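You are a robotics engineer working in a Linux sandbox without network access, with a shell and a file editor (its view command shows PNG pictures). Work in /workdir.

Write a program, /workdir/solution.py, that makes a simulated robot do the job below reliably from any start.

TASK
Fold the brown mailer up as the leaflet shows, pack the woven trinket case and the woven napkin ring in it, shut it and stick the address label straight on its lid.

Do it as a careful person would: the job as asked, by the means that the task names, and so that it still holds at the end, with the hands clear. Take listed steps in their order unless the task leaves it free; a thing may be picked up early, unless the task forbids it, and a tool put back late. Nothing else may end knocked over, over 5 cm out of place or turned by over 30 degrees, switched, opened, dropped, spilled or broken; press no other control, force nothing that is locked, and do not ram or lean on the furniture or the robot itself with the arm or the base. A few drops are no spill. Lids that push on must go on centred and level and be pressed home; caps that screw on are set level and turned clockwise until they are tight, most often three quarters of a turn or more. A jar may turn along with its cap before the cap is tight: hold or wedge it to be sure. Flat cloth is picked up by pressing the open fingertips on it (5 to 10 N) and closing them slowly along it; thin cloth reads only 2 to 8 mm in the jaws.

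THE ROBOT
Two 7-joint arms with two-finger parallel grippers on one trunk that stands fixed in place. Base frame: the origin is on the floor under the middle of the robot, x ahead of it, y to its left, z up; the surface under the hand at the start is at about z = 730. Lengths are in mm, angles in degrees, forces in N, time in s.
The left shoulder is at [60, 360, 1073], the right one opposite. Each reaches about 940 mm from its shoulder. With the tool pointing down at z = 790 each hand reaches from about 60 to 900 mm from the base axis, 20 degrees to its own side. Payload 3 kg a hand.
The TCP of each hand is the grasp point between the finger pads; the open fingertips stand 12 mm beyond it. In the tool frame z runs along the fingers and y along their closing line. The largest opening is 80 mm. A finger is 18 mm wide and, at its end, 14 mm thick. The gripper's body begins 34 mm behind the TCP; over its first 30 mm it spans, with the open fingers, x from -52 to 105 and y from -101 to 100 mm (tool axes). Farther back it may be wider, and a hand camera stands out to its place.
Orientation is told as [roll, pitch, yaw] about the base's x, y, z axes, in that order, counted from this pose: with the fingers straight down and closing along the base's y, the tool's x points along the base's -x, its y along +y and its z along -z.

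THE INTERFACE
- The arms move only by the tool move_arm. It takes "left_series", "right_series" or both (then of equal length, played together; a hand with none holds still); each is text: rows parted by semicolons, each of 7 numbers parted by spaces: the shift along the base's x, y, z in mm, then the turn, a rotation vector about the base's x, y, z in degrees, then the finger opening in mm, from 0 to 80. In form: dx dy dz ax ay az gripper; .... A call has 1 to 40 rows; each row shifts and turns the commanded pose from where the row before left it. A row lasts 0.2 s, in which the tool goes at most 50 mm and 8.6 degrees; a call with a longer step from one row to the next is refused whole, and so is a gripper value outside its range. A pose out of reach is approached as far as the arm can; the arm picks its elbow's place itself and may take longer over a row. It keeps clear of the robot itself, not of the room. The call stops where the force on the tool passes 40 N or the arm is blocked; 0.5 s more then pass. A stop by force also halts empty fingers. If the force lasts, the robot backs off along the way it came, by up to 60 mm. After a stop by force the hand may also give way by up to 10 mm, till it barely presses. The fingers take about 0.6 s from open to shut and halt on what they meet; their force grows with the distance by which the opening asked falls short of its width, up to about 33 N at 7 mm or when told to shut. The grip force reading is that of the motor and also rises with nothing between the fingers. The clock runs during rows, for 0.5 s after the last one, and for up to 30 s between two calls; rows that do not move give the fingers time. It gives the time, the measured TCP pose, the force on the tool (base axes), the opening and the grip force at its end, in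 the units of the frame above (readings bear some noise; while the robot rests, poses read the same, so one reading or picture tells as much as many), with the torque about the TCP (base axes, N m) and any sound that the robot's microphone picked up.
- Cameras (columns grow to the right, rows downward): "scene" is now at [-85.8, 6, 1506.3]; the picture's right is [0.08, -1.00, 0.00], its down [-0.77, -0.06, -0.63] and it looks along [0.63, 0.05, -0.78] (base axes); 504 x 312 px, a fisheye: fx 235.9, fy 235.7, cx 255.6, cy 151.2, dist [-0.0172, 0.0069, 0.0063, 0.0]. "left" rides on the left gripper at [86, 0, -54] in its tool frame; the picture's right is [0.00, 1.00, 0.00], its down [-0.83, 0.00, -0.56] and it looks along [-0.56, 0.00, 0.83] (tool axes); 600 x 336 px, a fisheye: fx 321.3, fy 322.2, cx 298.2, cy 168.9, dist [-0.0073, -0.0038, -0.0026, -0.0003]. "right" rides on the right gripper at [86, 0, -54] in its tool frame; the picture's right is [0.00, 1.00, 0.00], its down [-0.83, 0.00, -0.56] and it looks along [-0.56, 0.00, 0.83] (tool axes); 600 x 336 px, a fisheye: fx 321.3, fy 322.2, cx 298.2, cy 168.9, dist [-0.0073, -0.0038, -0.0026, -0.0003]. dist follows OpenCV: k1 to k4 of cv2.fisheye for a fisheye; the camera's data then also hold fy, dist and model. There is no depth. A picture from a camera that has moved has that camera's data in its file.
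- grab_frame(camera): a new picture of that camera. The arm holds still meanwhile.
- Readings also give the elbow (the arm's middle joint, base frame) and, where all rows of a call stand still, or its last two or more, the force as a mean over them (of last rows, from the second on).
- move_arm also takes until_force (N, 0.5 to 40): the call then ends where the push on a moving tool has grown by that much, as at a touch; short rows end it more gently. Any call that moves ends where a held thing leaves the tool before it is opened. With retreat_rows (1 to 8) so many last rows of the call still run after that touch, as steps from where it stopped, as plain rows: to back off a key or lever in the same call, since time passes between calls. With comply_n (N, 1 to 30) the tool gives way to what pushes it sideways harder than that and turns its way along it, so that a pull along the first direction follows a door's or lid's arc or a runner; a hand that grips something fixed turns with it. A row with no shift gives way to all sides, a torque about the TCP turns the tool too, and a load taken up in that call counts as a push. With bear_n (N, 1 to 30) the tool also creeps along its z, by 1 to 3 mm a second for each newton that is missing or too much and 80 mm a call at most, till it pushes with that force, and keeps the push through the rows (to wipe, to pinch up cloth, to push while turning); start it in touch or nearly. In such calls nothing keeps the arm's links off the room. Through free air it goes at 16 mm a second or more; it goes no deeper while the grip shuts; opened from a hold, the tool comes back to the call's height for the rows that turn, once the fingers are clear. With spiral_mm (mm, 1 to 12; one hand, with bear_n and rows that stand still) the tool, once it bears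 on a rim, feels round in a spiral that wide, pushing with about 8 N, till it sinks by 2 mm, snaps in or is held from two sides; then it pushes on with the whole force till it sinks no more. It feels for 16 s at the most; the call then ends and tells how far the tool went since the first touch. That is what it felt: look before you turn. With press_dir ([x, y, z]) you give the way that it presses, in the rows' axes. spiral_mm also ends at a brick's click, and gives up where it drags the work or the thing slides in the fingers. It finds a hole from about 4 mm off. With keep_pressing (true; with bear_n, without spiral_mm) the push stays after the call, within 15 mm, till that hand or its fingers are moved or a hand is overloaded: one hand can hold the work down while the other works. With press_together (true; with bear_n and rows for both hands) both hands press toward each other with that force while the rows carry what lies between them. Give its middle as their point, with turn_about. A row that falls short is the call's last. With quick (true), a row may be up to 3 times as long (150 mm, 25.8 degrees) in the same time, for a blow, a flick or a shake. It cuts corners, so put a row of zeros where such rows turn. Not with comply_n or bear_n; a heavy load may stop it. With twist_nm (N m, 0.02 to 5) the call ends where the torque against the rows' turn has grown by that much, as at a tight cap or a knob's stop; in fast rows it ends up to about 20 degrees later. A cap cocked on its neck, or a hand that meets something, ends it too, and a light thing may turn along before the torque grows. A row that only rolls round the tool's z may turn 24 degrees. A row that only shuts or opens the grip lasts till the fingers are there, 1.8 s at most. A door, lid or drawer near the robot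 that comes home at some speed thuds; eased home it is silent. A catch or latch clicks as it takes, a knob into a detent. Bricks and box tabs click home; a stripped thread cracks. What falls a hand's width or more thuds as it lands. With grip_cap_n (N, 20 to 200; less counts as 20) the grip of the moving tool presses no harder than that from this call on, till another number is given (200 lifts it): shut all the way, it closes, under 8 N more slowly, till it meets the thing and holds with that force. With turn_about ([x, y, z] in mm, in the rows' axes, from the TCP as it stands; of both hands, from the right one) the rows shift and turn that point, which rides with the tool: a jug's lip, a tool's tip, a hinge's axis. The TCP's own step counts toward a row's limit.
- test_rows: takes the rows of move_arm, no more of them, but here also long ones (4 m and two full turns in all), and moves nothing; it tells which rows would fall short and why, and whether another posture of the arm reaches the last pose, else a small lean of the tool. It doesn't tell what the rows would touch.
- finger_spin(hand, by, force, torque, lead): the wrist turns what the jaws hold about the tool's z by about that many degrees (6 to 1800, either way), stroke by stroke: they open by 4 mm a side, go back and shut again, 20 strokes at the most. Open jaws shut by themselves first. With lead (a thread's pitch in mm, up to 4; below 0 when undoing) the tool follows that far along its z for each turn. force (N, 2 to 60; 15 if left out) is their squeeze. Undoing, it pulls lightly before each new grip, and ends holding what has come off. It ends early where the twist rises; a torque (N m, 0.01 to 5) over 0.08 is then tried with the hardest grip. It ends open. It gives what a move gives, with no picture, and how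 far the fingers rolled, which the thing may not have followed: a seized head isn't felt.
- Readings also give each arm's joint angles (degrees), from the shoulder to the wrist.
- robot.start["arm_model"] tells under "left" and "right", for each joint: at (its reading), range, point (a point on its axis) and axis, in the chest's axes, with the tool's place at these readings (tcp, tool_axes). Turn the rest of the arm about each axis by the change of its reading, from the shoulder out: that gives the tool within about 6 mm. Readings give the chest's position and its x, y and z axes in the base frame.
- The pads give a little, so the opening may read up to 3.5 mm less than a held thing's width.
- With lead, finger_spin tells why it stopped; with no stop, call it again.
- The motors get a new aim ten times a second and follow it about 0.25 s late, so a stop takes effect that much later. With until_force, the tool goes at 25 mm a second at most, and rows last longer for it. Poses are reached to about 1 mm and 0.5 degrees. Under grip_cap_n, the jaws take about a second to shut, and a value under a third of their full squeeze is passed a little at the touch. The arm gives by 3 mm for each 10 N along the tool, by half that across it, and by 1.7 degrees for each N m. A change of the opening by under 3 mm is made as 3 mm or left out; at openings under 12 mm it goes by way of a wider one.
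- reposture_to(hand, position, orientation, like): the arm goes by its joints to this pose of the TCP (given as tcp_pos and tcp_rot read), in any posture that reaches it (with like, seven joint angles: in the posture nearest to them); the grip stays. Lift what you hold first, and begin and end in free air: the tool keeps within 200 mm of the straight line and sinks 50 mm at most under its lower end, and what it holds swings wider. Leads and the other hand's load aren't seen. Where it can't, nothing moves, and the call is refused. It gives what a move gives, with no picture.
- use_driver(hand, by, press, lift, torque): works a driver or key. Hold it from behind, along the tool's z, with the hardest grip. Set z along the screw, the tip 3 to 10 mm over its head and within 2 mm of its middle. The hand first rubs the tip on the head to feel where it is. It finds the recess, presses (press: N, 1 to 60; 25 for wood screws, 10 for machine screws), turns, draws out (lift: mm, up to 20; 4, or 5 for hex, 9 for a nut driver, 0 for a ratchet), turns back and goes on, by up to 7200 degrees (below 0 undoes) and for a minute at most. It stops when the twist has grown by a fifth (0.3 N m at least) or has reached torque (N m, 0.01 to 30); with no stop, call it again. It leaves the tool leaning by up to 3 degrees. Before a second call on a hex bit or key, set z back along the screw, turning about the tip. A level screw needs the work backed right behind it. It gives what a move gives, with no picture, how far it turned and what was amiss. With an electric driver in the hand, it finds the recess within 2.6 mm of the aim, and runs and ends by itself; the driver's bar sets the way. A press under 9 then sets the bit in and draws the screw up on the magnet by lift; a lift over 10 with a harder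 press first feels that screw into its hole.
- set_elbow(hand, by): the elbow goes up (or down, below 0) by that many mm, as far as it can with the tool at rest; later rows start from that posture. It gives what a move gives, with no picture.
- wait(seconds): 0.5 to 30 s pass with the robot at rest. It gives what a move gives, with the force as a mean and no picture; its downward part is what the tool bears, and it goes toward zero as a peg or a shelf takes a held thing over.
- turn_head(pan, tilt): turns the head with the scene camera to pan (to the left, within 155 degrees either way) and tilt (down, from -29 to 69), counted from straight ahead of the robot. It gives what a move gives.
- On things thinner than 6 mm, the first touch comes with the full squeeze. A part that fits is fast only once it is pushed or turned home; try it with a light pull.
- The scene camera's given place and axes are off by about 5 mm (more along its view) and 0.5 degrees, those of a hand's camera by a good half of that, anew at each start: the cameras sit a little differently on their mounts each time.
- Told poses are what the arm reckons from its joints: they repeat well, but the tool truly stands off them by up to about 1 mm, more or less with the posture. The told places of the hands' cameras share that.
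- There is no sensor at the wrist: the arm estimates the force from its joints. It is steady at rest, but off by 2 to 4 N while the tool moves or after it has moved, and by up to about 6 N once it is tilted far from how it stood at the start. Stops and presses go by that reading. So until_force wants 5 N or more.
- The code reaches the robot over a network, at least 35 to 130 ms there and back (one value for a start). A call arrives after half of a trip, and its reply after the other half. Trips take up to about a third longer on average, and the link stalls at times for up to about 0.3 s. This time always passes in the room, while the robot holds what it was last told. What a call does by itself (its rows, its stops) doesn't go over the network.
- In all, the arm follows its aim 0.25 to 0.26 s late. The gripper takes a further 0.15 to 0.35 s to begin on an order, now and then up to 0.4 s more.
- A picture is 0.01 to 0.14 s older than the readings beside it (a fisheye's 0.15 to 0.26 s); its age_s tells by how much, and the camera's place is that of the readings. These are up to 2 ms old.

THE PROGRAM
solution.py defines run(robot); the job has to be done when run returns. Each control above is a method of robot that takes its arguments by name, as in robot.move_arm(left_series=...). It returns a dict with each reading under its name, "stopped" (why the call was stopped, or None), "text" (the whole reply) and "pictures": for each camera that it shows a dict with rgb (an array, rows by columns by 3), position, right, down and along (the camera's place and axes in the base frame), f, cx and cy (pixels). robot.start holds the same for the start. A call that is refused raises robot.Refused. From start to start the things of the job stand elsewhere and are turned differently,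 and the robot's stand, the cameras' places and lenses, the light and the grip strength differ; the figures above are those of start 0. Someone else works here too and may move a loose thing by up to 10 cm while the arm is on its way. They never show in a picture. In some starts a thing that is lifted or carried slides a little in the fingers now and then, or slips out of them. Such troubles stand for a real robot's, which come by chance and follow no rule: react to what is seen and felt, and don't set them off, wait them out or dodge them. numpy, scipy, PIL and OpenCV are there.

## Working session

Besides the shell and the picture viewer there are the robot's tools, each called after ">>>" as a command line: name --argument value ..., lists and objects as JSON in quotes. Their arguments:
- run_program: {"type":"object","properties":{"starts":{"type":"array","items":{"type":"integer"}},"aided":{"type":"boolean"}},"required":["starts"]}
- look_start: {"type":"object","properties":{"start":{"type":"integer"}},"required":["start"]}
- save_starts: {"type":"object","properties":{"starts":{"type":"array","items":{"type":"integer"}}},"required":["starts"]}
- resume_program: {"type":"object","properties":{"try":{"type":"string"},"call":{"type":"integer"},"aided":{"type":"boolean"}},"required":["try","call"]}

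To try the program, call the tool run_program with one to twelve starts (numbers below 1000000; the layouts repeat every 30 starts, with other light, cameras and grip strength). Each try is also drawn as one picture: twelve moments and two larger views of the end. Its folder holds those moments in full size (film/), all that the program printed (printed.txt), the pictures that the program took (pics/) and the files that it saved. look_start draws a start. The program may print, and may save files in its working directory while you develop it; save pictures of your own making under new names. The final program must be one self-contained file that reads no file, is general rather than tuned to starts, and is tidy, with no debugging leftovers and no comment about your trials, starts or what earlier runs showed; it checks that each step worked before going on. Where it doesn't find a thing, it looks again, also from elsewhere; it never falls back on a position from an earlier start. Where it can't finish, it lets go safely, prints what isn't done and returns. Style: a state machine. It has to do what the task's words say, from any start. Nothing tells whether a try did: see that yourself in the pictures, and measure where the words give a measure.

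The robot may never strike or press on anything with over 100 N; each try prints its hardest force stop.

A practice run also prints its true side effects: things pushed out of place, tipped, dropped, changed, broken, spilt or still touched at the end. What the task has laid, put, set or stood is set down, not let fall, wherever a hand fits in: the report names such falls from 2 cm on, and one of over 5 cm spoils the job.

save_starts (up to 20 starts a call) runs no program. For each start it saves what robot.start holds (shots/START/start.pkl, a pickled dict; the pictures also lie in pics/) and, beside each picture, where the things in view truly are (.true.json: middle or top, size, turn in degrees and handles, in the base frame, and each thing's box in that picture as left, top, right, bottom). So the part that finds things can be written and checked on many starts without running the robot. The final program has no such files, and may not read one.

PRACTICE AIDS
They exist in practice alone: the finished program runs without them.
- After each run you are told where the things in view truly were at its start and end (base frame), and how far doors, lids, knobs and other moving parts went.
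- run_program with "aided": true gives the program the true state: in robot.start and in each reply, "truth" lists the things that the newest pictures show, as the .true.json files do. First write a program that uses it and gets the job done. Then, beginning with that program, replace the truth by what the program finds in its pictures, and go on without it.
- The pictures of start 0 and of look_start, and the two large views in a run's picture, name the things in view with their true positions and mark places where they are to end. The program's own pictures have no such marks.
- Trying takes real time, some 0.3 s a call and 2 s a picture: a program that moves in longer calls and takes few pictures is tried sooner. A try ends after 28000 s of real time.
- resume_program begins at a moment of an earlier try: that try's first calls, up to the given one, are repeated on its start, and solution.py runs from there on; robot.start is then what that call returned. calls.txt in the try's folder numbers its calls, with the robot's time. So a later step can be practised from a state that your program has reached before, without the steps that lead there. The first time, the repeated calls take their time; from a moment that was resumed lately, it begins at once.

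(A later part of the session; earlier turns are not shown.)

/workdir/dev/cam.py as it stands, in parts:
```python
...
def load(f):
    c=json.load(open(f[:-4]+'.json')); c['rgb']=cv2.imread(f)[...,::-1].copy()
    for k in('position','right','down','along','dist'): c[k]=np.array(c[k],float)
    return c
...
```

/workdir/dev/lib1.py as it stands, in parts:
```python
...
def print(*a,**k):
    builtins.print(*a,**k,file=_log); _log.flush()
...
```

```bash
cd /workdir; cat dev/e15.py; echo ------; cat dev/e16.py; echo -----; cat dev/e17.py; cat dev/cam.py; cat dev/kin.py
```

```text
def run(robot):
    b=Bot(robot); b.frame()
    edge=b.o[0]<430
    H=hand(-90,40,90); P=hand(-90)
    b.mv([at((-110,60,130),hand(-90,20,90),g=70),at((-20,10,40),H,low(H))],[at((90,-110,130),P,g=40),at((0,-128,40),P)]); b.J()
    b.pic(R)
    face=(-9,0,12.3)
    def hold(dv=0,w=-3): b.go(L,at((-20,10+dv,w),H,low(H)),step=1.5)
    b.go(L,at((-20,10,8),H,low(H)))
    v0=-51.5
    def pt(th,pre=0,ov=12,z=0):
        if th<=90: return at((0,v0-(57-pre)*cos(th)-1.4*sin(th),z+57*sin(th)-ov),P,face)
        r=57-ov
        return at((0,v0-r*cos(th)-1.4*sin(th),1.4+r*sin(th)-1.4*cos(th)),P,face)
    if edge:
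        hold(); b.S('hold')
        b.go(R,at((0,-114,-12),P,face))
        def Pt(t): return pt(t,max(0,6-max(0,t-20)/8))
        b.go(R,Pt(0),step=1); b.S('pre')
        cur=0
    else:
        b.go(R,at((0,-112,3.5),P,face)); b.go(R,at((0,-112,-4),P,face),step=0.5,until_force=5); b.S('touch'); z0=b.pos(R)[2]-12.3
        b.go(R,at((0,-112,z0-0.7),P,face),step=0.5)
        hold(); b.S('hold')
        v0=-55
        ok=False
        for k,(pre,up) in enumerate([(3,4),(5,4),(7,4)]):
            hold(-3.5-pre); b.S('push%d'%pre)
            b.go(R,at((0,-112,z0+up),P,face),step=1); b.S(' up')
            hold(-1); b.go(R,at((0,-112,z0+1.2),P,face),step=1.5); b.go(R,at((0,-112,z0-0.7),P,face),step=0.5); b.S(' down',th=0.3)
            hold(-3.5-pre); b.S(' push',th=0.3)
            for t in(4,8,14):
                b.go(R,pt(t,0,0,z0),step=1.5); b.S('  to%d'%t,th=0.3)
            if b.ang('front')>9: ok=True; break
            hold(-1); b.go(R,at((0,-112,z0+14),P,face)); b.go(R,at((0,-112,z0+1.2),P,face),step=2); b.go(R,at((0,-112,z0-0.7),P,face),step=0.5); b.S(' down',th=0.3)
        if not ok: return
        v0-=pre
        def Pt(t): return pt(t,max(0,pre-max(0,t-20)/10),min(12,(t-14)*0.3))
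        cur=14
    for top in(5,10,20,40):
        if top>cur: b.go(R,*[Pt(t) for t in np.arange(cur+2,top+.1,2)],step=4); b.S('to%d'%top); cur=top
    for top in [60,80]:
        b.go(R,*[Pt(t) for t in np.linspace(cur,top,int((top-cur)/5)+1)[1:]]); b.S('to%d'%top)
        cur=max(25,top-55)
        b.go(R,*[pt(t,0,14) for t in np.linspace(top,cur,6)[1:]]); b.S('   back to %d'%cur)
    if b.ang('front')<25: return
    b.mv([(b.cmd(L)+V(0,0,80),),at((-60,-51,110),hand(180),g=60)],[(b.cmd(R)+V(0,-10,60),),at((220,-60,140),hand(0))])
    b.frame(); b.pic(R)
    G=hand(180); 
    def pin(th,r=24,g=None): 
        M=rot(U,-(th-90))@G
        return at((-45,-51.5-r*cos(th),1.4+r*sin(th)),M,g=g)
    b.go(L,pin(90,70),pin(90)); b.S('open'); 
    for top in(90,105,115,122):
        b.go(L,(None,None,0),grip_cap_n=200); b.S('shut')
        if top>90: b.go(L,pin(top),ang=4); b.S('pin%d'%top); b.go(L,pin(90),ang=4)
        b.go(L,(None,None,50)); b.S('   open')
    b.wait(5); b.S('wait'); b.J()
    b.pic('scene')
------
def run(robot):
    b=Bot(robot); b.frame()
    H=hand(-90,40,90); P=hand(-90); face=(-9,0,12.3)
    b.wait(3); b.S('wait')
    b.by(L,(0,0,20)); b.go(L,at((-20,100,20),H,low(H)),at((-20,100,8),H,low(H))); b.go(L,at((-20,100,-3.5),H,low(H)),step=1.5); b.frame(); b.S('hold')
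    v0=-51.5
    def pt(th,ov=10):
        if th<=90: return at((0,v0-57*cos(th)-1.4*sin(th),57*sin(th)-ov-max(0,th-40)*0.08),P,face)
        r=57-ov-4-(th-90)*0.05
        return at((0,v0-r*cos(th)-1.4*sin(th),1.4+r*sin(th)-1.4*cos(th)),P,face)
    cur=25
    for top,hold in[(70,0),(70,10),(90,0),(90,10),(110,0),(130,0),(130,10),(150,0),(170,0)]:
        b.go(R,*[pt(t) for t in np.linspace(cur,top,int((top-cur)/7)+1)[1:]]); b.S('to%d'%top,(R,))
        if hold: b.wait(hold); b.S(' held',(R,))
        cur=max(20,top*0.5-20)
        b.go(R,*[pt(t) for t in np.linspace(top,cur,int((top-cur)/12)+1)[1:]]); b.S('   back to %d'%cur,(R,))
        b.wait(2); b.S('   wait',())
    b.pic('scene')
-----
def run(robot):
    b=Bot(robot); b.frame()
    side=b.o[0]>500
    face=(-9,0,12.3)
    if side:
        H=hand(180); P=hand(0); D=V(1,0,0); hp=V(-20,0,0); Lh=118.7; e=212; off=V(0,0,0); names=['Router','Rtop','Rinner']; ls=[118.7,61.7,54.9]
    else:
        H=hand(180,20,180); P=hand(90); D=V(0,1,0); hp=V(-10,0,0); Lh=206.5; e=258; off=V(0,0,0); names=['back','lid','tuck']; ls=[206.5,149.5,49.8]
    def pt(d,z): return at(off+D*d+W*z,P,face)
    b.mv([at(hp+V(-40,0,140),H,g=60),at(hp+W*30,H,low(H))],[at(D*(e+15)+V(40,0,150),P,g=40),pt(e+5,60)]); b.J()
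    b.pic(R); b.pic(L)
    b.go(R,pt(e+5,3.5)); b.go(R,pt(e+5,-4),step=0.5,until_force=5); z0=b.pos(R)[2]-12.3; print('z0',z0)
    b.go(R,pt(e+5,z0+3))
    b.go(L,at(hp+W*8,H,low(H))); b.go(L,at(hp+W*-4,H,low(H)),step=1.5); b.S('hold')
    def tip(): return sum(l*sin(b.ang(n)) for l,n in zip(ls,names))
    def S(t): print('%s r%s F%s tip %.1f'%(t,b.pos(R)-W*(12.3+z0),b.force(R),tip()),[b.ang(n) for n in names],b.T['brown mailer']['centre'])
    for pre,step in[(2,1.5),(3.5,1.5),(5,1.5),(7,1.5),(3.5,4),(2.5,4),(5,4)]:
        m=b.T['brown mailer']; sh=(b.M.T@(V(*m['centre'])-b.o))@D
        print('--- pre',pre,'step',step,'shift %.1f'%sh); ee=e+sh
        b.go(R,pt(ee+4,z0+2.5)); b.go(R,pt(ee+3,z0+0.2),step=0.6); S(' low')
        b.go(R,pt(ee-pre,z0+0.2),step=1.5); S(' push')
        for h in (5,12):
            b.go(R,pt(ee-pre-h*h/2/Lh-0.05*h,z0+0.2+h),step=step); S(' up%d'%h)
        b.go(R,pt(ee+4,z0+14)); S(' rel')
        b.go(R,pt(ee-30,z0+14),pt(ee-30,z0+7)); b.go(R,pt(ee-30,z0+2),step=2); b.go(R,pt(ee-30,z0+14),pt(ee+4,z0+14)); S(' flat')
        if b.force(L)[2]<8: b.go(L,at(hp+W*-4,H,low(H)),step=1.5); b.S('hold')
import numpy as np, cv2, json
def load(f):
    c=json.load(open(f[:-4]+'.json')); c['rgb']=cv2.imread(f)[...,::-1].copy()
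    for k in('position','right','down','along','dist'): c[k]=np.array(c[k],float)
    return c
def project(c,P):
    d=np.asarray(P,float)-c['position']; x=d@c['right'];y=d@c['down'];z=d@c['along']
    r=np.hypot(x,y)+1e-9; th=np.arctan2(r,z); k=c['dist']; t2=th*th
    td=th*(1+t2*(k[0]+t2*(k[1]+t2*(k[2]+t2*k[3]))))
    td=np.where(th>1.35,10,td)
    return np.stack([c['cx']+c['f']*td*x/r,c['cy']+c['fy']*td*y/r],-1)
def ray(c,uv):
    uv=np.asarray(uv,float); x=(uv[...,0]-c['cx'])/c['f'];y=(uv[...,1]-c['cy'])/c['fy']; td=np.hypot(x,y)+1e-12; th=td.copy();k=c['dist']
    for i in range(8):
        t2=th*th; th=td/(1+t2*(k[0]+t2*(k[1]+t2*(k[2]+t2*k[3]))))
    s=np.sin(th)/td
    return (x*s)[...,None]*c['right']+(y*s)[...,None]*c['down']+np.cos(th)[...,None]*c['along']
def onz(c,uv,z):
    d=ray(c,uv); return c['position']+d*((z-c['position'][2])/d[...,2])[...,None]
def rect(c,o,ex,ey,ur,vr,s):
    u=np.arange(ur[0],ur[1],1/s);v=np.arange(vr[1],vr[0],-1/s)
    P=np.asarray(o,float)+u[None,:,None]*np.asarray(ex)+v[:,None,None]*np.asarray(ey)
    m=project(c,P).astype(np.float32)
    return cv2.remap(c['rgb'],m[...,0],m[...,1],cv2.INTER_CUBIC)
def grid(im,ur,vr,s,st=20):
    im=im.copy()
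    for u in range(int(np.ceil(ur[0]/st))*st,int(ur[1]),st):
        x=int((u-ur[0])*s); im[:,x]=im[:,x]*0.7+np.array([0,0,255])*0.3; cv2.putText(im,str(u),(x+1,10),0,0.35,(255,0,0),1)
    for v in range(int(np.ceil(vr[0]/st))*st+st,int(vr[1]),st):
        y=int((vr[1]-v)*s); im[y]=im[y]*0.7+np.array([0,0,255])*0.3; cv2.putText(im,str(v),(1,y-1),0,0.35,(255,0,0),1)
    return im
import numpy as np, pickle
from lib0 import *
S=pickle.load(open('/workdir/shots/0/start.pkl','rb'))
AM=S['arm_model']; CH=np.array([0,0,1073.])
def rod(a,t):
    K=np.array([[0,-a[2],a[1]],[a[2],0,-a[0]],[-a[1],a[0],0]]); return np.eye(3)+np.sin(t)*K+(1-np.cos(t))*K@K
def fk(h,q):
    m=AM[h]; R=np.eye(3); t=np.zeros(3); ax=[];pt=[]
    for i in range(7):
        a=np.array(m['axis'][i]);a/=np.linalg.norm(a); p=np.array(m['point'][i])+CH
        ax.append(R@a); pt.append(R@p+t)
        Ri=rod(a,np.radians(q[i]-m['at'][i])); t=t+R@(p-Ri@p); R=R@Ri
    return R@(np.array(m['tcp'])+CH)+t, R@np.array(m['tool_axes']).T, np.array(ax), np.array(pt)
def ik(h,p,Rt,q0=None,it=150):
    m=AM[h]; rg=np.array(m['range']); q=np.array(m['at'] if q0 is None else q0,float)
    for k in range(it):
        P,R,ax,pt=fk(h,q)
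        e=np.r_[(p-P)/1000,Rot.from_matrix(Rt@R.T).as_rotvec()*0.3]
        J=np.vstack([np.cross(ax,(P-pt)/1000).T,ax.T*0.3])
        Ji=J.T@np.linalg.inv(J@J.T+1e-5*np.eye(6))
        lo=(q-rg[:,0]);hi=(rg[:,1]-q)
        g=(np.exp(-lo/12)-np.exp(-hi/12))*0.3; g[2]-=np.radians(q[2])*0.01; g[4]-=np.radians(q[4])*0.01
        dq=Ji@e; n=np.abs(dq).max(); dq*=min(1,0.2/(n+1e-9))
        dq+= (np.eye(7)-Ji@J)@g*(1 if k<it-8 else 0)
        q=np.clip(q+np.degrees(dq),rg[:,0],rg[:,1])
    P,R,ax,pt=fk(h,q)
    err=np.linalg.norm(p-P)+np.degrees(np.linalg.norm(Rot.from_matrix(Rt@R.T).as_rotvec()))
    return q,err,np.minimum(q-rg[:,0],rg[:,1]-q).min(),pt
if __name__=='__main__':
    np.set_printoptions(precision=0,suppress=True)
    print(fk('right',[124.3, 51.4, -47.2, 169.3, -0.1, -32.9, 85.7])[0])
    for x in(320,400,480,560,640):
        for nm,z,cam in [('down',(0,0,-1),(0,-1,0)),('in30',(0,.5,-.87),(0,1,0)),('in30c',(0,.5,-.87),(0,-1,0)),('in60',(0,.87,-.5),(0,1,0)),('in90',(0,1,0),(0,0,1)),('fw30',(.5,0,-.87),(-1,0,0)),('fw45',(.7,0,-.7),(1,0,0)),('bk45',(-.7,0,-.7),(-1,0,0))]:
            q=None
            for s in(0.3,0.6,1):
                Rt=tool(z,cam); rv=Rot.from_matrix(Rt@rpy(0,0,90).T).as_rotvec(); 
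                q,e,m,pt=ik('right',V(x,-80,760),Rot.from_rotvec(rv*s).as_matrix()@rpy(0,0,90),q,60)
            print(x,nm,q,'err %.0f margin %.0f'%(e,m),pt[3])
```

View /workdir/start0/pics/000_scene.png

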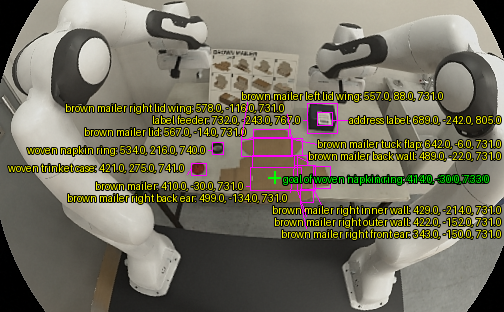

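```bash
cd /workdir; ls *.png dev/*.png /tmp/*.png 2>/dev/null | head -50; python3 -c "
import json
for t in json.load(open('shots/0/pics/000_scene.true.json')) if isinstance(json.load(open('shots/0/pics/000_scene.true.json')),list) else json.load(open('shots/0/pics/000_scene.true.json')).values(): print(t)
" | cut -c1-700; ls runs/019_start0 runs/019_start0/film; cat runs/019_start0/log.txt
```

```text
0.0
[{'name': 'brown mailer', 'centre': [410.0, -30.0, 731.0], 'size': [186.0, 103.0, 3.0], 'yaw': -84.0, 'tilt': 0, 'foot_top_z': [730.0, 733.0], 'box': [250, 167, 301, 190]}, {'name': 'woven trinket case', 'centre': [421.0, 275.0, 741.0], 'size': [56.0, 56.0, 22.0], 'yaw': -167.0, 'tilt': 0, 'foot_top_z': [730.0, 752.0], 'box': [191, 163, 206, 175]}, {'name': 'brown mailer inside', 'top': [414.0, -30.0, 733.0], 'size': [142.0, 76.0], 'yaw': -84.0}, {'name': 'woven napkin ring', 'centre': [534.0, 216.0, 740.0], 'size': [50.0, 52.0, 21.0], 'yaw': 26.0, 'tilt': 0, 'foot_top_z': [730.0, 751.0], 'box': [212, 142, 223, 154]}, {'name': 'address label', 'centre': [689.0, -242.0, 805.0], 'size': [60.0,
runs/019_start0:
calls.txt
film
film.png
log.txt
pics
printed.txt
solution.py

runs/019_start0/film:
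00_0s.png
01_12s.png
02_18s.png
03_29s.png
04_49s.png
05_56s.png
06_73s.png
07_80s.png
08_95s.png
09_114s.png
10_122s.png
11_127s.png
1 t27 wait l[-20.2  10.9  17.7] F[-1  5 13] r[   0.3 -116.2   22.8] F[1 0 3] | 414 -30 731 -84 0  front=33
4 t31 hold l[-21.1  97.3  17.5] F[-8 -5 31] r[   0.1 -116.6   23. ] F[1 0 2] | 414 -30 732 -84 0  front=33
5 t33 to70 r[ -0.8 -82.7  54.6] F[ 2 -6  4] | 415 -31 731 -84 0  front=67
6 t34    back to 20 r[  -0.  -114.8   20.6] F[0 0 3] | 415 -31 732 -84 0  front=34
7 t37    wait | 415 -31 732 -84 0  front=34
8 t39 to70 r[ -1.  -82.9  54.8] F[ 0 -7  3] | 415 -31 731 -84 0  front=67
9 t49  held r[ -0.8 -82.7  54.7] F[ 0 -6  3] | 415 -31 731 -84 0  front=67
10 t51    back to 20 r[   0.1 -114.5   21. ] F[0 1 2] | 415 -31 732 -84 0  front=36
11 t53    wait | 415 -31 732 -84 0  front=36
12 t56 to90 r[ -1.3 -63.3  55.6] F[ 2 -6  3] | 415 -31 732 -84 0  front=87
13 t58    back to 25 r[  -0.9 -112.8   26.3] F[0 1 2] | 415 -31 732 -84 0  front=42
14 t60    wait | 415 -31 732 -84 0  front=42
15 t62 to90 r[ -0.9 -63.5  55.9] F[ 0 -6  4] | 415 -31 732 -84 0  front=87
16 t73  held r[ -0.9 -62.8  55.4] F[ 1 -5  4] | 415 -31 732 -84 0  front=88
17 t74    back to 25 r[  -0.7 -112.5   26.1] F[0 0 3] | 415 -31 732 -84 0  front=50
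18 t77    wait | 415 -31 732 -84 0  front=50
19 t80 to110 r[ -0.8 -48.9  53.2] F[ 0 -6  2] | 415 -31 734 -84 3  back=2.6 front=105
20 t82    back to 35 r[  -0.7 -108.    34.6] F[0 0 2] | 415 -31 732 -84 1  front=54
21 t84    wait | 415 -31 732 -84 1  front=54
22 t88 to130 r[ -1.2 -35.7  46.5] F[ 0 -5  4] | 415 -31 731 -84 0  front=127
23 t90    back to 45 r[  -0.7 -102.2   42.1] F[-1  0  1] | 416 -31 732 -84 0  front=63
24 t92    wait | 416 -31 732 -84 0  front=63
25 t95 to130 r[ -0.3 -35.5  46.5] F[ 1 -4  4] | 416 -31 731 -84 0  front=128
26 t106  held r[ -0.3 -35.3  46.4] F[ 1 -3  4] | 416 -31 731 -84 0  front=128
27 t108    back to 45 r[  -0.5 -101.8   42. ] F[0 1 2] | 416 -31 732 -84 0  front=75
28 t110    wait | 416 -31 732 -84 0  front=75
29 t114 to150 r[ -1.1 -28.6  39.9] F[  4 -12  18] | 416 -31 731 -84 0  front=140 LfrontEar=-5.0 RfrontEar=-5.0
30 t116    back to 55 r[ -0.4 -94.2  47.7] F[1 1 2] | 416 -31 732 -84 0  front=78
31 t118    wait | 416 -31 732 -84 0  front=78
   !! ['stopped in row 16 (right hand): the force on the tool passed its limit at 44 N (the readings are from after the stop); the commanded pose is now the measured one'] [ 24.4  25.3  16.2 141.3 -25.7  15.9  58.1]
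32 t122 to170 r[ -1.  -27.5  38.4] F[ 1 -3  5] | 426 -31 731 -84 0  front=132
33 t124    back to 65 r[ -0.1 -85.9  52.3] F[1 1 2] | 426 -31 732 -84 0  front=80
34 t127    wait | 426 -31 732 -84 0  front=80
```

```bash
cd /workdir; python3 -c "
import json
d=json.load(open('shots/0/pics/000_scene.true.json'))
for k,v in d.items():
    if isinstance(v,list):
        for t in v: print({a:b for a,b in t.items() if a!='box'})
    else: print(k,v)
" | cut -c1-600; find . -name "*.png" -newer start0/pics/000_scene.png -not -path "./runs/*" -not -path "./shots/*" | head -40; ls /tmp/*.png /tmp/*/*.png 2>/dev/null | head -30
```

```text
time_s 0.0
{'name': 'brown mailer', 'centre': [410.0, -30.0, 731.0], 'size': [186.0, 103.0, 3.0], 'yaw': -84.0, 'tilt': 0, 'foot_top_z': [730.0, 733.0]}
{'name': 'woven trinket case', 'centre': [421.0, 275.0, 741.0], 'size': [56.0, 56.0, 22.0], 'yaw': -167.0, 'tilt': 0, 'foot_top_z': [730.0, 752.0]}
{'name': 'brown mailer inside', 'top': [414.0, -30.0, 733.0], 'size': [142.0, 76.0], 'yaw': -84.0}
{'name': 'woven napkin ring', 'centre': [534.0, 216.0, 740.0], 'size': [50.0, 52.0, 21.0], 'yaw': 26.0, 'tilt': 0, 'foot_top_z': [730.0, 751.0]}
{'name': 'address label', 'centre': [689.0, -242.0, 805.0], 'size': [60.0, 80.0, 0.0], 'yaw': -92.0, 'tilt': 0, 'foot_top_z': [805.0, 806.0]}
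{'name': 'label feeder', 'centre': [732.0, -243.0, 767.0], 'size': [120.0, 118.0, 75.0], 'yaw': -92.0, 'tilt': 0, 'foot_top_z': [730.0, 805.0]}
{'name': 'brown mailer right lid wing', 'centre': [578.0, -116.0, 731.0], 'handles': [[590.0, -134.0, 731.0]], 'moves': 'turns', 'axis': [-0.99, -0.1, 0.0], 'pivot': [574.0, -96.0, 731.0], 'now': 0.0, 'shut_open': [90.0, 0.0]}
{'name': 'brown mailer right back ear', 'centre': [499.0, -134.0, 731.0], 'handles': [[497.0, -151.0, 731.0]], 'moves': 'turns', 'axis': [-0.99, -0.1, 0.0], 'pivot': [499.0, -112.0, 731.0], 'now': 0.0, 'shut_open': [90.0, 0.0]}
{'name': 'brown mailer right inner wall', 'centre': [429.0, -214.0, 731.0], 'handles': [[431.0, -234.0, 731.0]], 'moves': 'turns', 'axis': [-0.99, -0.1, 0.0], 'pivot': [426.0, -187.0, 731.0], 'now': -0.0, 'shut_open': [90.0, 0.0]}
{'name': 'brown mailer right wall top', 'centre': [425.0, -183.0, 731.0], 'moves': 'turns', 'axis': [-0.99, -0.1, 0.0], 'pivot': [425.0, -180.0, 731.0], 'now': -0.0, 'shut_open': [90.0, 0.0]}
{'name': 'brown mailer right outer wall', 'centre': [422.0, -152.0, 731.0], 'moves': 'turns', 'axis': [-0.99, -0.1, 0.0], 'pivot': [419.0, -123.0, 731.0], 'now': -0.0, 'shut_open': [90.0, 0.0]}
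{'name': 'brown mailer lid', 'centre': [567.0, -14.0, 731.0], 'moves': 'turns', 'axis': [0.1, -0.99, 0.0], 'pivot': [518.0, -19.0, 731.0], 'now': -0.0, 'shut_open': [90.0, 0.0]}
{'name': 'brown mailer tuck flap', 'centre': [642.0, -6.0, 731.0], 'handles': [[659.0, -5.0, 731.0]], 'moves': 'turns', 'axis': [0.1, -0.99, 0.0], 'pivot': [617.0, -9.0, 731.0], 'now': -0.0, 'shut_open': [90.0, 0.0]}
{'name': 'brown mailer back wall', 'centre': [489.0, -22.0, 731.0], 'moves': 'turns', 'axis': [0.1, -0.99, 0.0], 'pivot': [461.0, -25.0, 731.0], 'now': -0.0, 'shut_open': [90.0, 0.0]}
{'name': 'brown mailer right front ear', 'centre': [343.0, -150.0, 731.0], 'handles': [[349.0, -167.0, 731.0]], 'moves': 'turns', 'axis': [-0.99, -0.1, 0.0], 'pivot': [339.0, -128.0, 731.0], 'now': -0.0, 'shut_open': [90.0, 0.0]}
{'name': 'brown mailer left lid wing', 'centre': [557.0, 88.0, 731.0], 'handles': [[565.0, 108.0, 731.0]], 'moves': 'turns', 'axis': [0.99, 0.1, 0.0], 'pivot': [557.0, 67.0, 731.0], 'now': 0.0, 'shut_open': [90.0, 0.0]}
./pics/s0.png
./pics/m2.png
./pics/m0.png
./pics/a.png
./pics/m1.png
./pics/b.png
```

View /workdir/runs/019_start0/film.png

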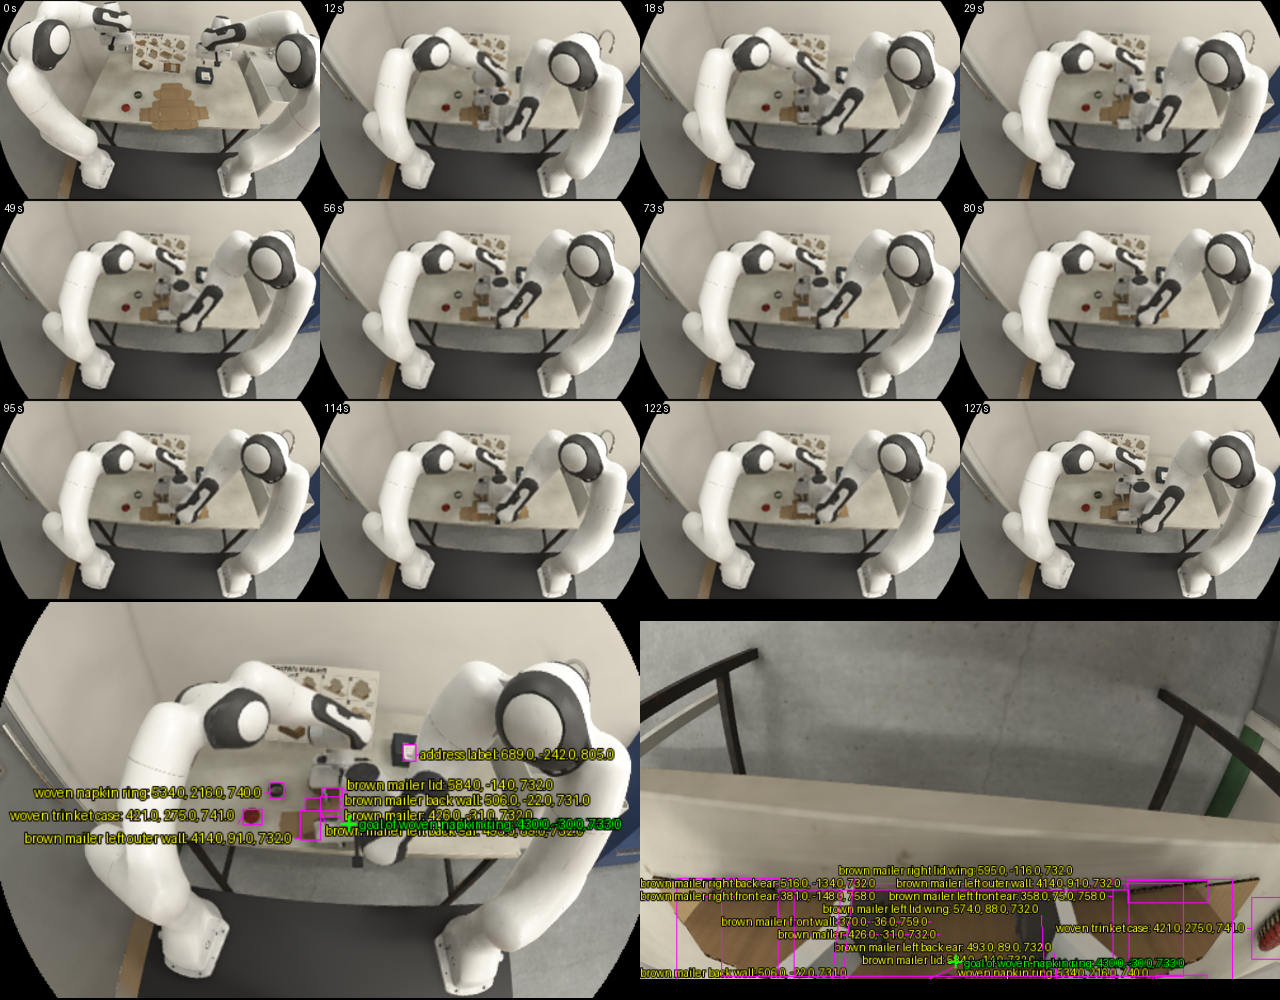

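```bash
cd /workdir; ls -la pics; cat runs/019_start0/printed.txt | head -30; cat runs/020_start6/log.txt | head -60
```

```text
total 11152
drwxr-xr-x 2 agent agent    4096 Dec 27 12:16 .
drwxr-xr-x 7 agent agent    4096 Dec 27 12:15 ..
-rw-r--r-- 1 agent agent 1320409 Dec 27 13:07 a.png
-rw-r--r-- 1 agent agent 1859306 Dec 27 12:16 b.png
-rw-r--r-- 1 agent agent 2851265 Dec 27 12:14 m0.png
-rw-r--r-- 1 agent agent 2827072 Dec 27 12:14 m1.png
-rw-r--r-- 1 agent agent 1396660 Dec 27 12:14 m2.png
-rw-r--r-- 1 agent agent 1144918 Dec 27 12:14 s0.png
   J [ 20  32  12 125 -16  24 -57] [ 22  16   1 148   0  16 -56] elb [ 277  261 1296] [ 212 -297 1355]
z0 0.4999999999999538
8 t11 hold l[-20.5   0.3  14.9] F[-4 -5 17] r[226.4  -0.4  15.6] F[ 0 -2 -1] | 512 32 731 -102 0  
--- pre 2 step 1.5 shift 0.0
 low r[224.6  -0.2   0. ] F[ 0.2 -1.1  0.2] tip 0.0 [0.0, -0.0, -0.0] [512.0, 32.0, 731.0]
 push r[220.9  -0.1   0.1] F[6.2 0.1 0.1] tip 0.0 [0.0, -0.0, -0.0] [512.0, 32.0, 731.0]
 up5 r[220.8   0.    3.9] F[ 6.5 -2.3 -1.2] tip 4.1 [1.8, 0.3, 0.0] [512.0, 32.0, 731.0]
 up12 r[218.4  -0.9  11.7] F[ 0.3 -1.4 -0.9] tip 3.2 [0.9, 0.8, 0.5] [512.0, 32.0, 731.0]
 rel r[225.   -0.7  13.6] F[-0.8 -1.1 -0.2] tip 3.2 [0.9, 0.8, 0.5] [512.0, 32.0, 731.0]
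 flat r[224.4  -0.9  13. ] F[ 2.4 -2.   0.4] tip 0.0 [0.0, -0.0, 0.0] [512.0, 32.0, 731.0]
--- pre 3.5 step 1.5 shift 0.0
 low r[223.3  -0.7   0. ] F[ 1.5 -1.1  1.6] tip 0.0 [0.0, -0.0, 0.0] [512.0, 32.0, 731.0]
 push r[220.7  -0.3   0. ] F[13.6 -2.8  5.6] tip 0.0 [0.0, -0.0, 0.0] [512.0, 32.0, 731.0]
 up5 r[219.8  -0.1   3. ] F[11.5 -1.4 -0.9] tip 2.9 [1.4, 0.0, 0.0] [513.0, 32.0, 731.0]
 up12 r[216.   -0.9  11.2] F[ 0.8 -2.3 -0.9] tip 2.5 [0.0, 1.2, 1.3] [513.0, 32.0, 731.0]
 rel r[225.1  -0.2  13.7] F[-1.1 -2.  -0.3] tip 2.5 [0.0, 1.2, 1.3] [513.0, 32.0, 731.0]
   !! ['stopped in row 2 (left hand): the force on the tool passed its limit at 40 N (the readings are from after the stop); the commanded pose is now the measured one'] [ 26.6  26.7  -0.2 142.   -2.1  11.3 -49.6]
 flat r[224.9   0.3  14.4] F[-1.2 -1.  -0.7] tip -0.0 [0.0, -0.1, 0.1] [513.0, 32.0, 731.0]
27 t37 hold l[-21.    1.5  15. ] F[-3 -5 15] r[225.    0.1  27.1] F[-1 -1 -1] | 513 32 731 -102 0  
--- pre 5 step 1.5 shift -0.2
 low r[223.9  -0.2   0.2] F[ 0.3 -0.4  0.9] tip -0.0 [0.0, -0.1, 0.1] [513.0, 32.0, 731.0]
 push r[220.4   0.4   0. ] F[10.8  0.2  1.2] tip -0.0 [0.0, -0.1, 0.1] [513.0, 32.0, 731.0]
 up5 r[219.7   0.5   4.5] F[ 9.3  1.1 -0.9] tip 4.9 [2.2, 0.2, 0.1] [513.0, 32.0, 731.0]
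 up12 r[214.8   0.2  11.8] F[ 1.3 -0.4 -1.6] tip 4.2 [0.8, 1.2, 1.3] [513.0, 33.0, 731.0]
 rel r[224.6  -0.2  13.9] F[-0.7 -1.6 -2.1] tip 4.2 [0.8, 1.2, 1.3] [513.0, 33.0, 731.0]
 flat r[224.6  -1.   14.2] F[-1.  -1.3 -1.7] tip 0.0 [0.0, -0.0, 0.0] [513.0, 33.0, 731.0]
--- pre 7 step 1.5 shift -1.2
 low r[222.5  -0.1  -0.3] F[ 0.1 -0.7  1. ] tip 0.0 [0.0, -0.0, 0.0] [513.0, 33.0, 731.0]
   !! ['stopped in row 7 (left hand): the force on the tool passed its limit at 40 N (the readings are from after the stop); the commanded pose is now the measured one'] [ 22.5  27.    0.6 144.4  -3.4   8.7 -51.5]
 push r[219.    0.2  -0.2] F[ 0.3 -1.6  0.1] tip 0.2 [0.1, -0.0, 0.0] [514.0, 35.0, 731.0]
 up5 r[212.    0.2   4.7] F[ 1.3 -1.3 -1.4] tip 0.2 [0.1, -0.0, 0.0] [514.0, 38.0, 731.0]
 up12 r[211.4   0.3  12.4] F[ 0.6 -1.5 -1.5] tip 0.2 [0.1, -0.0, 0.0] [514.0, 38.0, 731.0]
 rel r[223.7   0.   14.4] F[-1.9 -1.5 -1. ] tip 0.2 [0.1, -0.0, 0.0] [514.0, 38.0, 731.0]
 flat r[224.   -0.4  13.7] F[-1.5 -0.   0.1] tip 0.0 [0.0, -0.0, 0.0] [514.0, 38.0, 731.0]
46 t63 hold l[-21.3   2.   14.8] F[-3 -5 15] r[223.8  -0.4  26.8] F[-1  0  0] | 514 38 731 -103 0  
--- pre 3.5 step 4 shift -6.3
 low r[217.8  -0.8   0.1] F[0.1 0.1 1.1] tip 0.0 [0.0, -0.0, 0.0] [514.0, 38.0, 731.0]
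 push r[214.4  -0.2  -0.1] F[10.7 -0.5  0.5] tip 0.0 [0.0, -0.0, -0.0] [514.0, 38.0, 731.0]
 up5 r[214.5  -0.    4.2] F[ 9.6 -1.1 -1.5] tip 4.3 [2.0, 0.1, -0.0] [514.0, 38.0, 731.0]
 up12 r[212.8  -0.6  11.4] F[ 9.4 -1.1 -0.3] tip 13.7 [1.2, 5.6, 5.4] [514.0, 38.0, 731.0]
 rel r[218.2  -0.6  13.5] F[-0.5 -0.7 -1. ] tip 2.3 [0.3, 0.8, 0.9] [514.0, 38.0, 731.0]
 flat r[218.1  -0.8  14.2] F[-0.9 -1.6 -1.4] tip 0.0 [0.0, -0.0, 0.0] [514.0, 38.0, 731.0]
--- pre 2.5 step 4 shift -6.3
 low r[217.7  -0.3   0.3] F[-0.2 -2.1  0.6] tip 0.0 [0.0, -0.0, 0.0] [514.0, 38.0, 731.0]
 push r[214.1  -0.8  -0.1] F[ 5.6 -1.   0.4] tip 0.0 [0.0, -0.0, 0.0] [514.0, 38.0, 731.0]
 up5 r[214.   -0.7   3.8] F[ 5.4  0.  -2.6] tip 3.8 [1.8, 0.1, 0.0] [514.0, 38.0, 731.0]
 up12 r[211.   -1.2  11.8] F[ 0.  -1.5 -2.1] tip 2.7 [0.3, 1.2, 0.8] [515.0, 38.0, 731.0]
 rel r[218.1  -0.7  14. ] F[-1.5 -1.5 -0.8] tip 2.7 [0.3, 1.2, 0.8] [515.0, 38.0, 731.0]
 flat r[219.   -0.6  13.9] F[-2.  -1.2 -1. ] tip 0.0 [0.0, -0.0, 0.0] [515.0, 38.0, 731.0]
--- pre 5 step 4 shift -6.5
 low r[216.9  -0.5  -0.1] F[-0.5 -1.4  1.1] tip 0.0 [0.0, -0.0, 0.0] [515.0, 38.0, 731.0]
 push r[214.3  -0.4   0. ] F[12.8 -2.1  4.8] tip 0.0 [0.0, -0.0, 0.0] [515.0, 38.0, 731.0]
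 up5 r[213.8  -0.3   3.5] F[11.1 -0.1 -1.4] tip 3.5 [1.7, 0.0, 0.0] [515.0, 38.0, 731.0]
 up12 r[208.2  -0.6  10.8] F[-0.5 -0.9 -1.2] tip 2.7 [0.1, 1.3, 1.1] [515.0, 38.0, 731.0]
 rel r[218.4  -1.   12.9] F[-2.2 -0.7 -1.3] tip 2.7 [0.1, 1.3, 1.1] [515.0, 38.0, 731.0]
 flat r[218.6  -0.7  13.3] F[-2.2 -1.9 -0.4] tip 0.0 [0.0, -0.0, 0.0] [515.0, 38.0, 731.0]
```

View /workdir/pics/a.png

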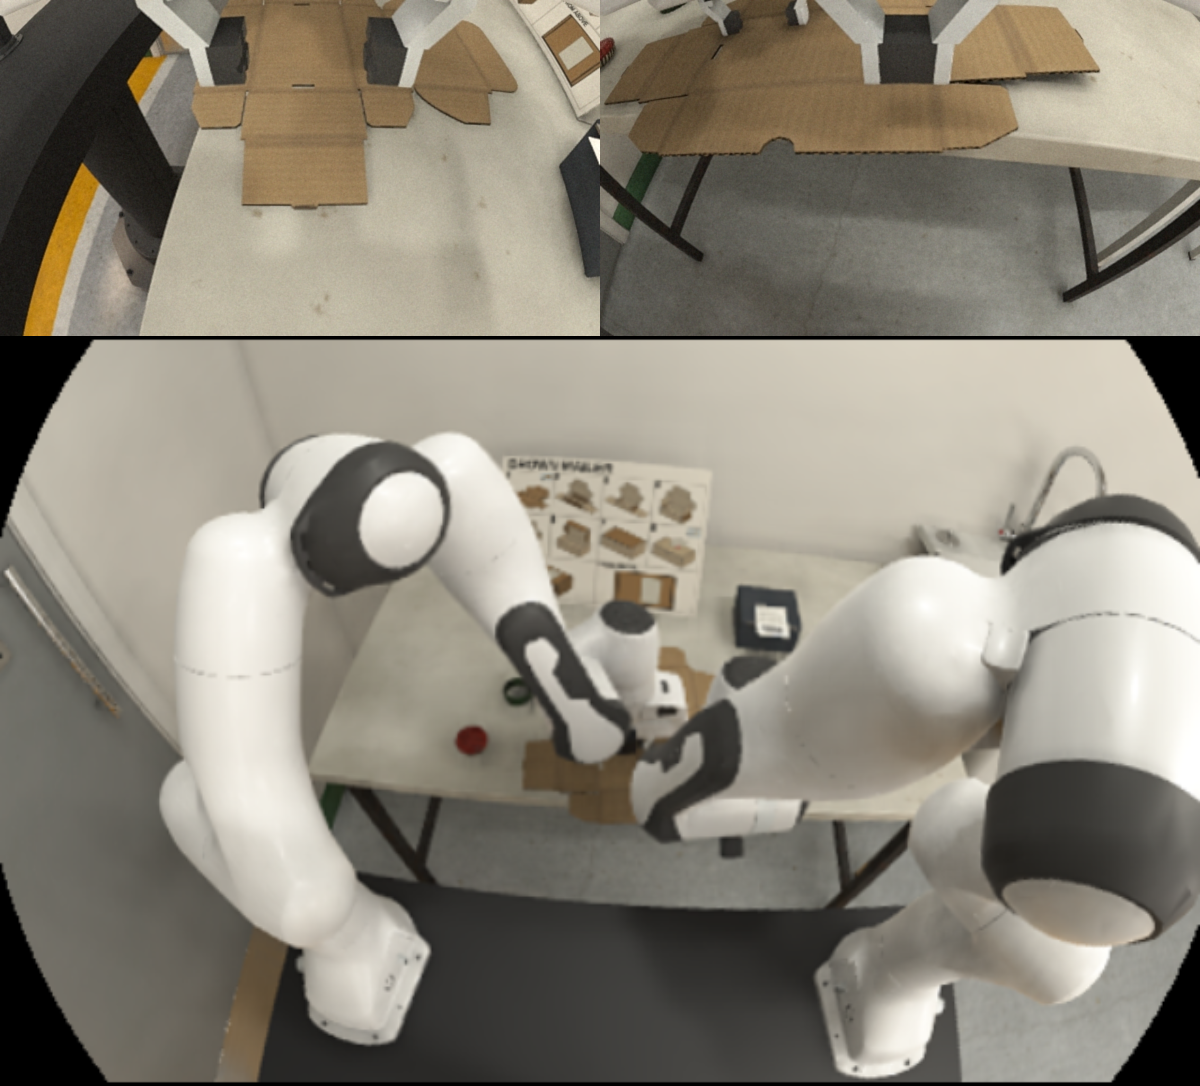

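```bash
cd /workdir; python3 -c "
import json,glob
for n in range(30):
    T={}
    for f in glob.glob(f'shots/{n}/pics/*.true.json'):
        d=json.load(open(f))
        for v in d.values():
            if isinstance(v,list):
                for t in v: T[t['name']]=t
    def s(k,y=True):
        t=T.get(k)
        return '%4d %4d'%tuple(t['centre'][:2])+(' %4d'%t['yaw'] if y else '') if t else '   ?'
    print(n,'|',s('brown mailer'),'|',s('woven trinket case',0),'|',s('woven napkin ring',0),'|',s('label feeder'),'|',[ (k,t['centre']) for k,t in T.items() if not k.startswith(('brown','woven','label','address','goal'))])
"; ls runs/00[3-6]*/pics | head -40
```

```text
0 |  410  -30  -84 |  421  275 |  534  216 |  732 -243  -92 | []
1 |  610   26   87 |  454  262 |  611  315 |    ? | []
2 |  386   -5  -50 |  605  314 |  492  381 |  563 -246  -61 | []
3 |  368  -38 -101 |  431  275 |  586  223 |  518 -350 -108 | [('leaflet', [791.0, -52.0, 863.0])]
4 |  397  -54  -93 |  322  227 |  515  232 |  429 -442 -101 | []
5 |  484   20 -114 |  609  377 |  515  342 |  670 -247  -77 | []
6 |  512   32 -102 |  609  308 |  449  258 |  631 -312  -97 | []
7 |  469  -28  -87 |  650  278 |  660  369 |  745 -227  -53 | []
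8 |  444   18 -122 |  615  271 |  492  325 |  492 -339  -80 | []
9 |  486   32  -66 |  586  332 |  486  348 |  565 -291  -75 | []
10 |  387  -66 -103 |  566  305 |  426  247 |  508 -331  -70 | []
11 |  487  -50  -93 |  639  194 |  647  286 |  561 -339 -113 | []
12 |  509   83  164 |  654  245 |  568  240 |  679 -273 -115 | []
13 |  552   26    3 |  578  342 |  394  310 |  708 -168  -93 | []
14 |  397  -55 -105 |  676  191 |  563  184 |  502 -316  -73 | []
15 |  509  -19   63 |  516  403 |  384  353 |  644 -237  -85 | []
16 |  441    0  -92 |  489  316 |  690  290 |  716 -221 -113 | []
17 |  429   20 -110 |  578  261 |  471  399 |  570 -275 -105 | [('leaflet', [805.0, -45.0, 863.0])]
18 |  432   -3   26 |  529  282 |  748  223 |  598 -248 -121 | [('leaflet', [848.0, -43.0, 863.0])]
19 |  419  -54 -117 |  623  129 |  674   37 |  623 -343 -119 | [('leaflet', [848.0, 26.0, 863.0])]
20 |  461  -12 -117 |  440  251 |  695  302 |  653 -314  -69 | []
21 |  545  -71   62 |  464  148 |  624  256 |  542 -373  -90 | []
22 |  379  125  -85 |  579  410 |  618  302 |    ? | []
23 |  376  153  -90 |  546  373 |  648  365 |    ? | [('leaflet', [841.0, 130.0, 863.0])]
24 |  601  -61  -72 |  659  304 |  707  210 |    ? | []
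25 |  361   90 -104 |  363  390 |  530  282 |    ? | []
26 |  478 -143  -76 |  703  146 |  410  136 |  563 -458 -103 | []
27 |  528   65  165 |  644  331 |  396  272 |  663 -247  -60 | [('leaflet', [864.0, 74.0, 863.0])]
28 |  454   -8 -177 |  560  168 |  417  141 |  546 -355  -90 | []
29 |  404    3 -104 |  553  268 |  464  394 |  547 -285 -108 | []
runs/003_start0/pics:
000_left.json
000_left.png
000_right.json
000_right.png
000_scene.json
000_scene.png
002_right.json
002_right.png
004_right.json
004_right.png
006_right.json
006_right.png
009_right.json
009_right.png
011_right.json
011_right.png
013_right.json
013_right.png
016_right.json
016_right.png
018_right.json
018_right.png
020_right.json
020_right.png
022_right.json
022_right.png
025_left.json
025_left.png

runs/004_start0/pics:
000_left.json
000_left.png
000_right.json
000_right.png
000_scene.json
000_scene.png
094_scene.json
094_scene.png
095_right.json
```

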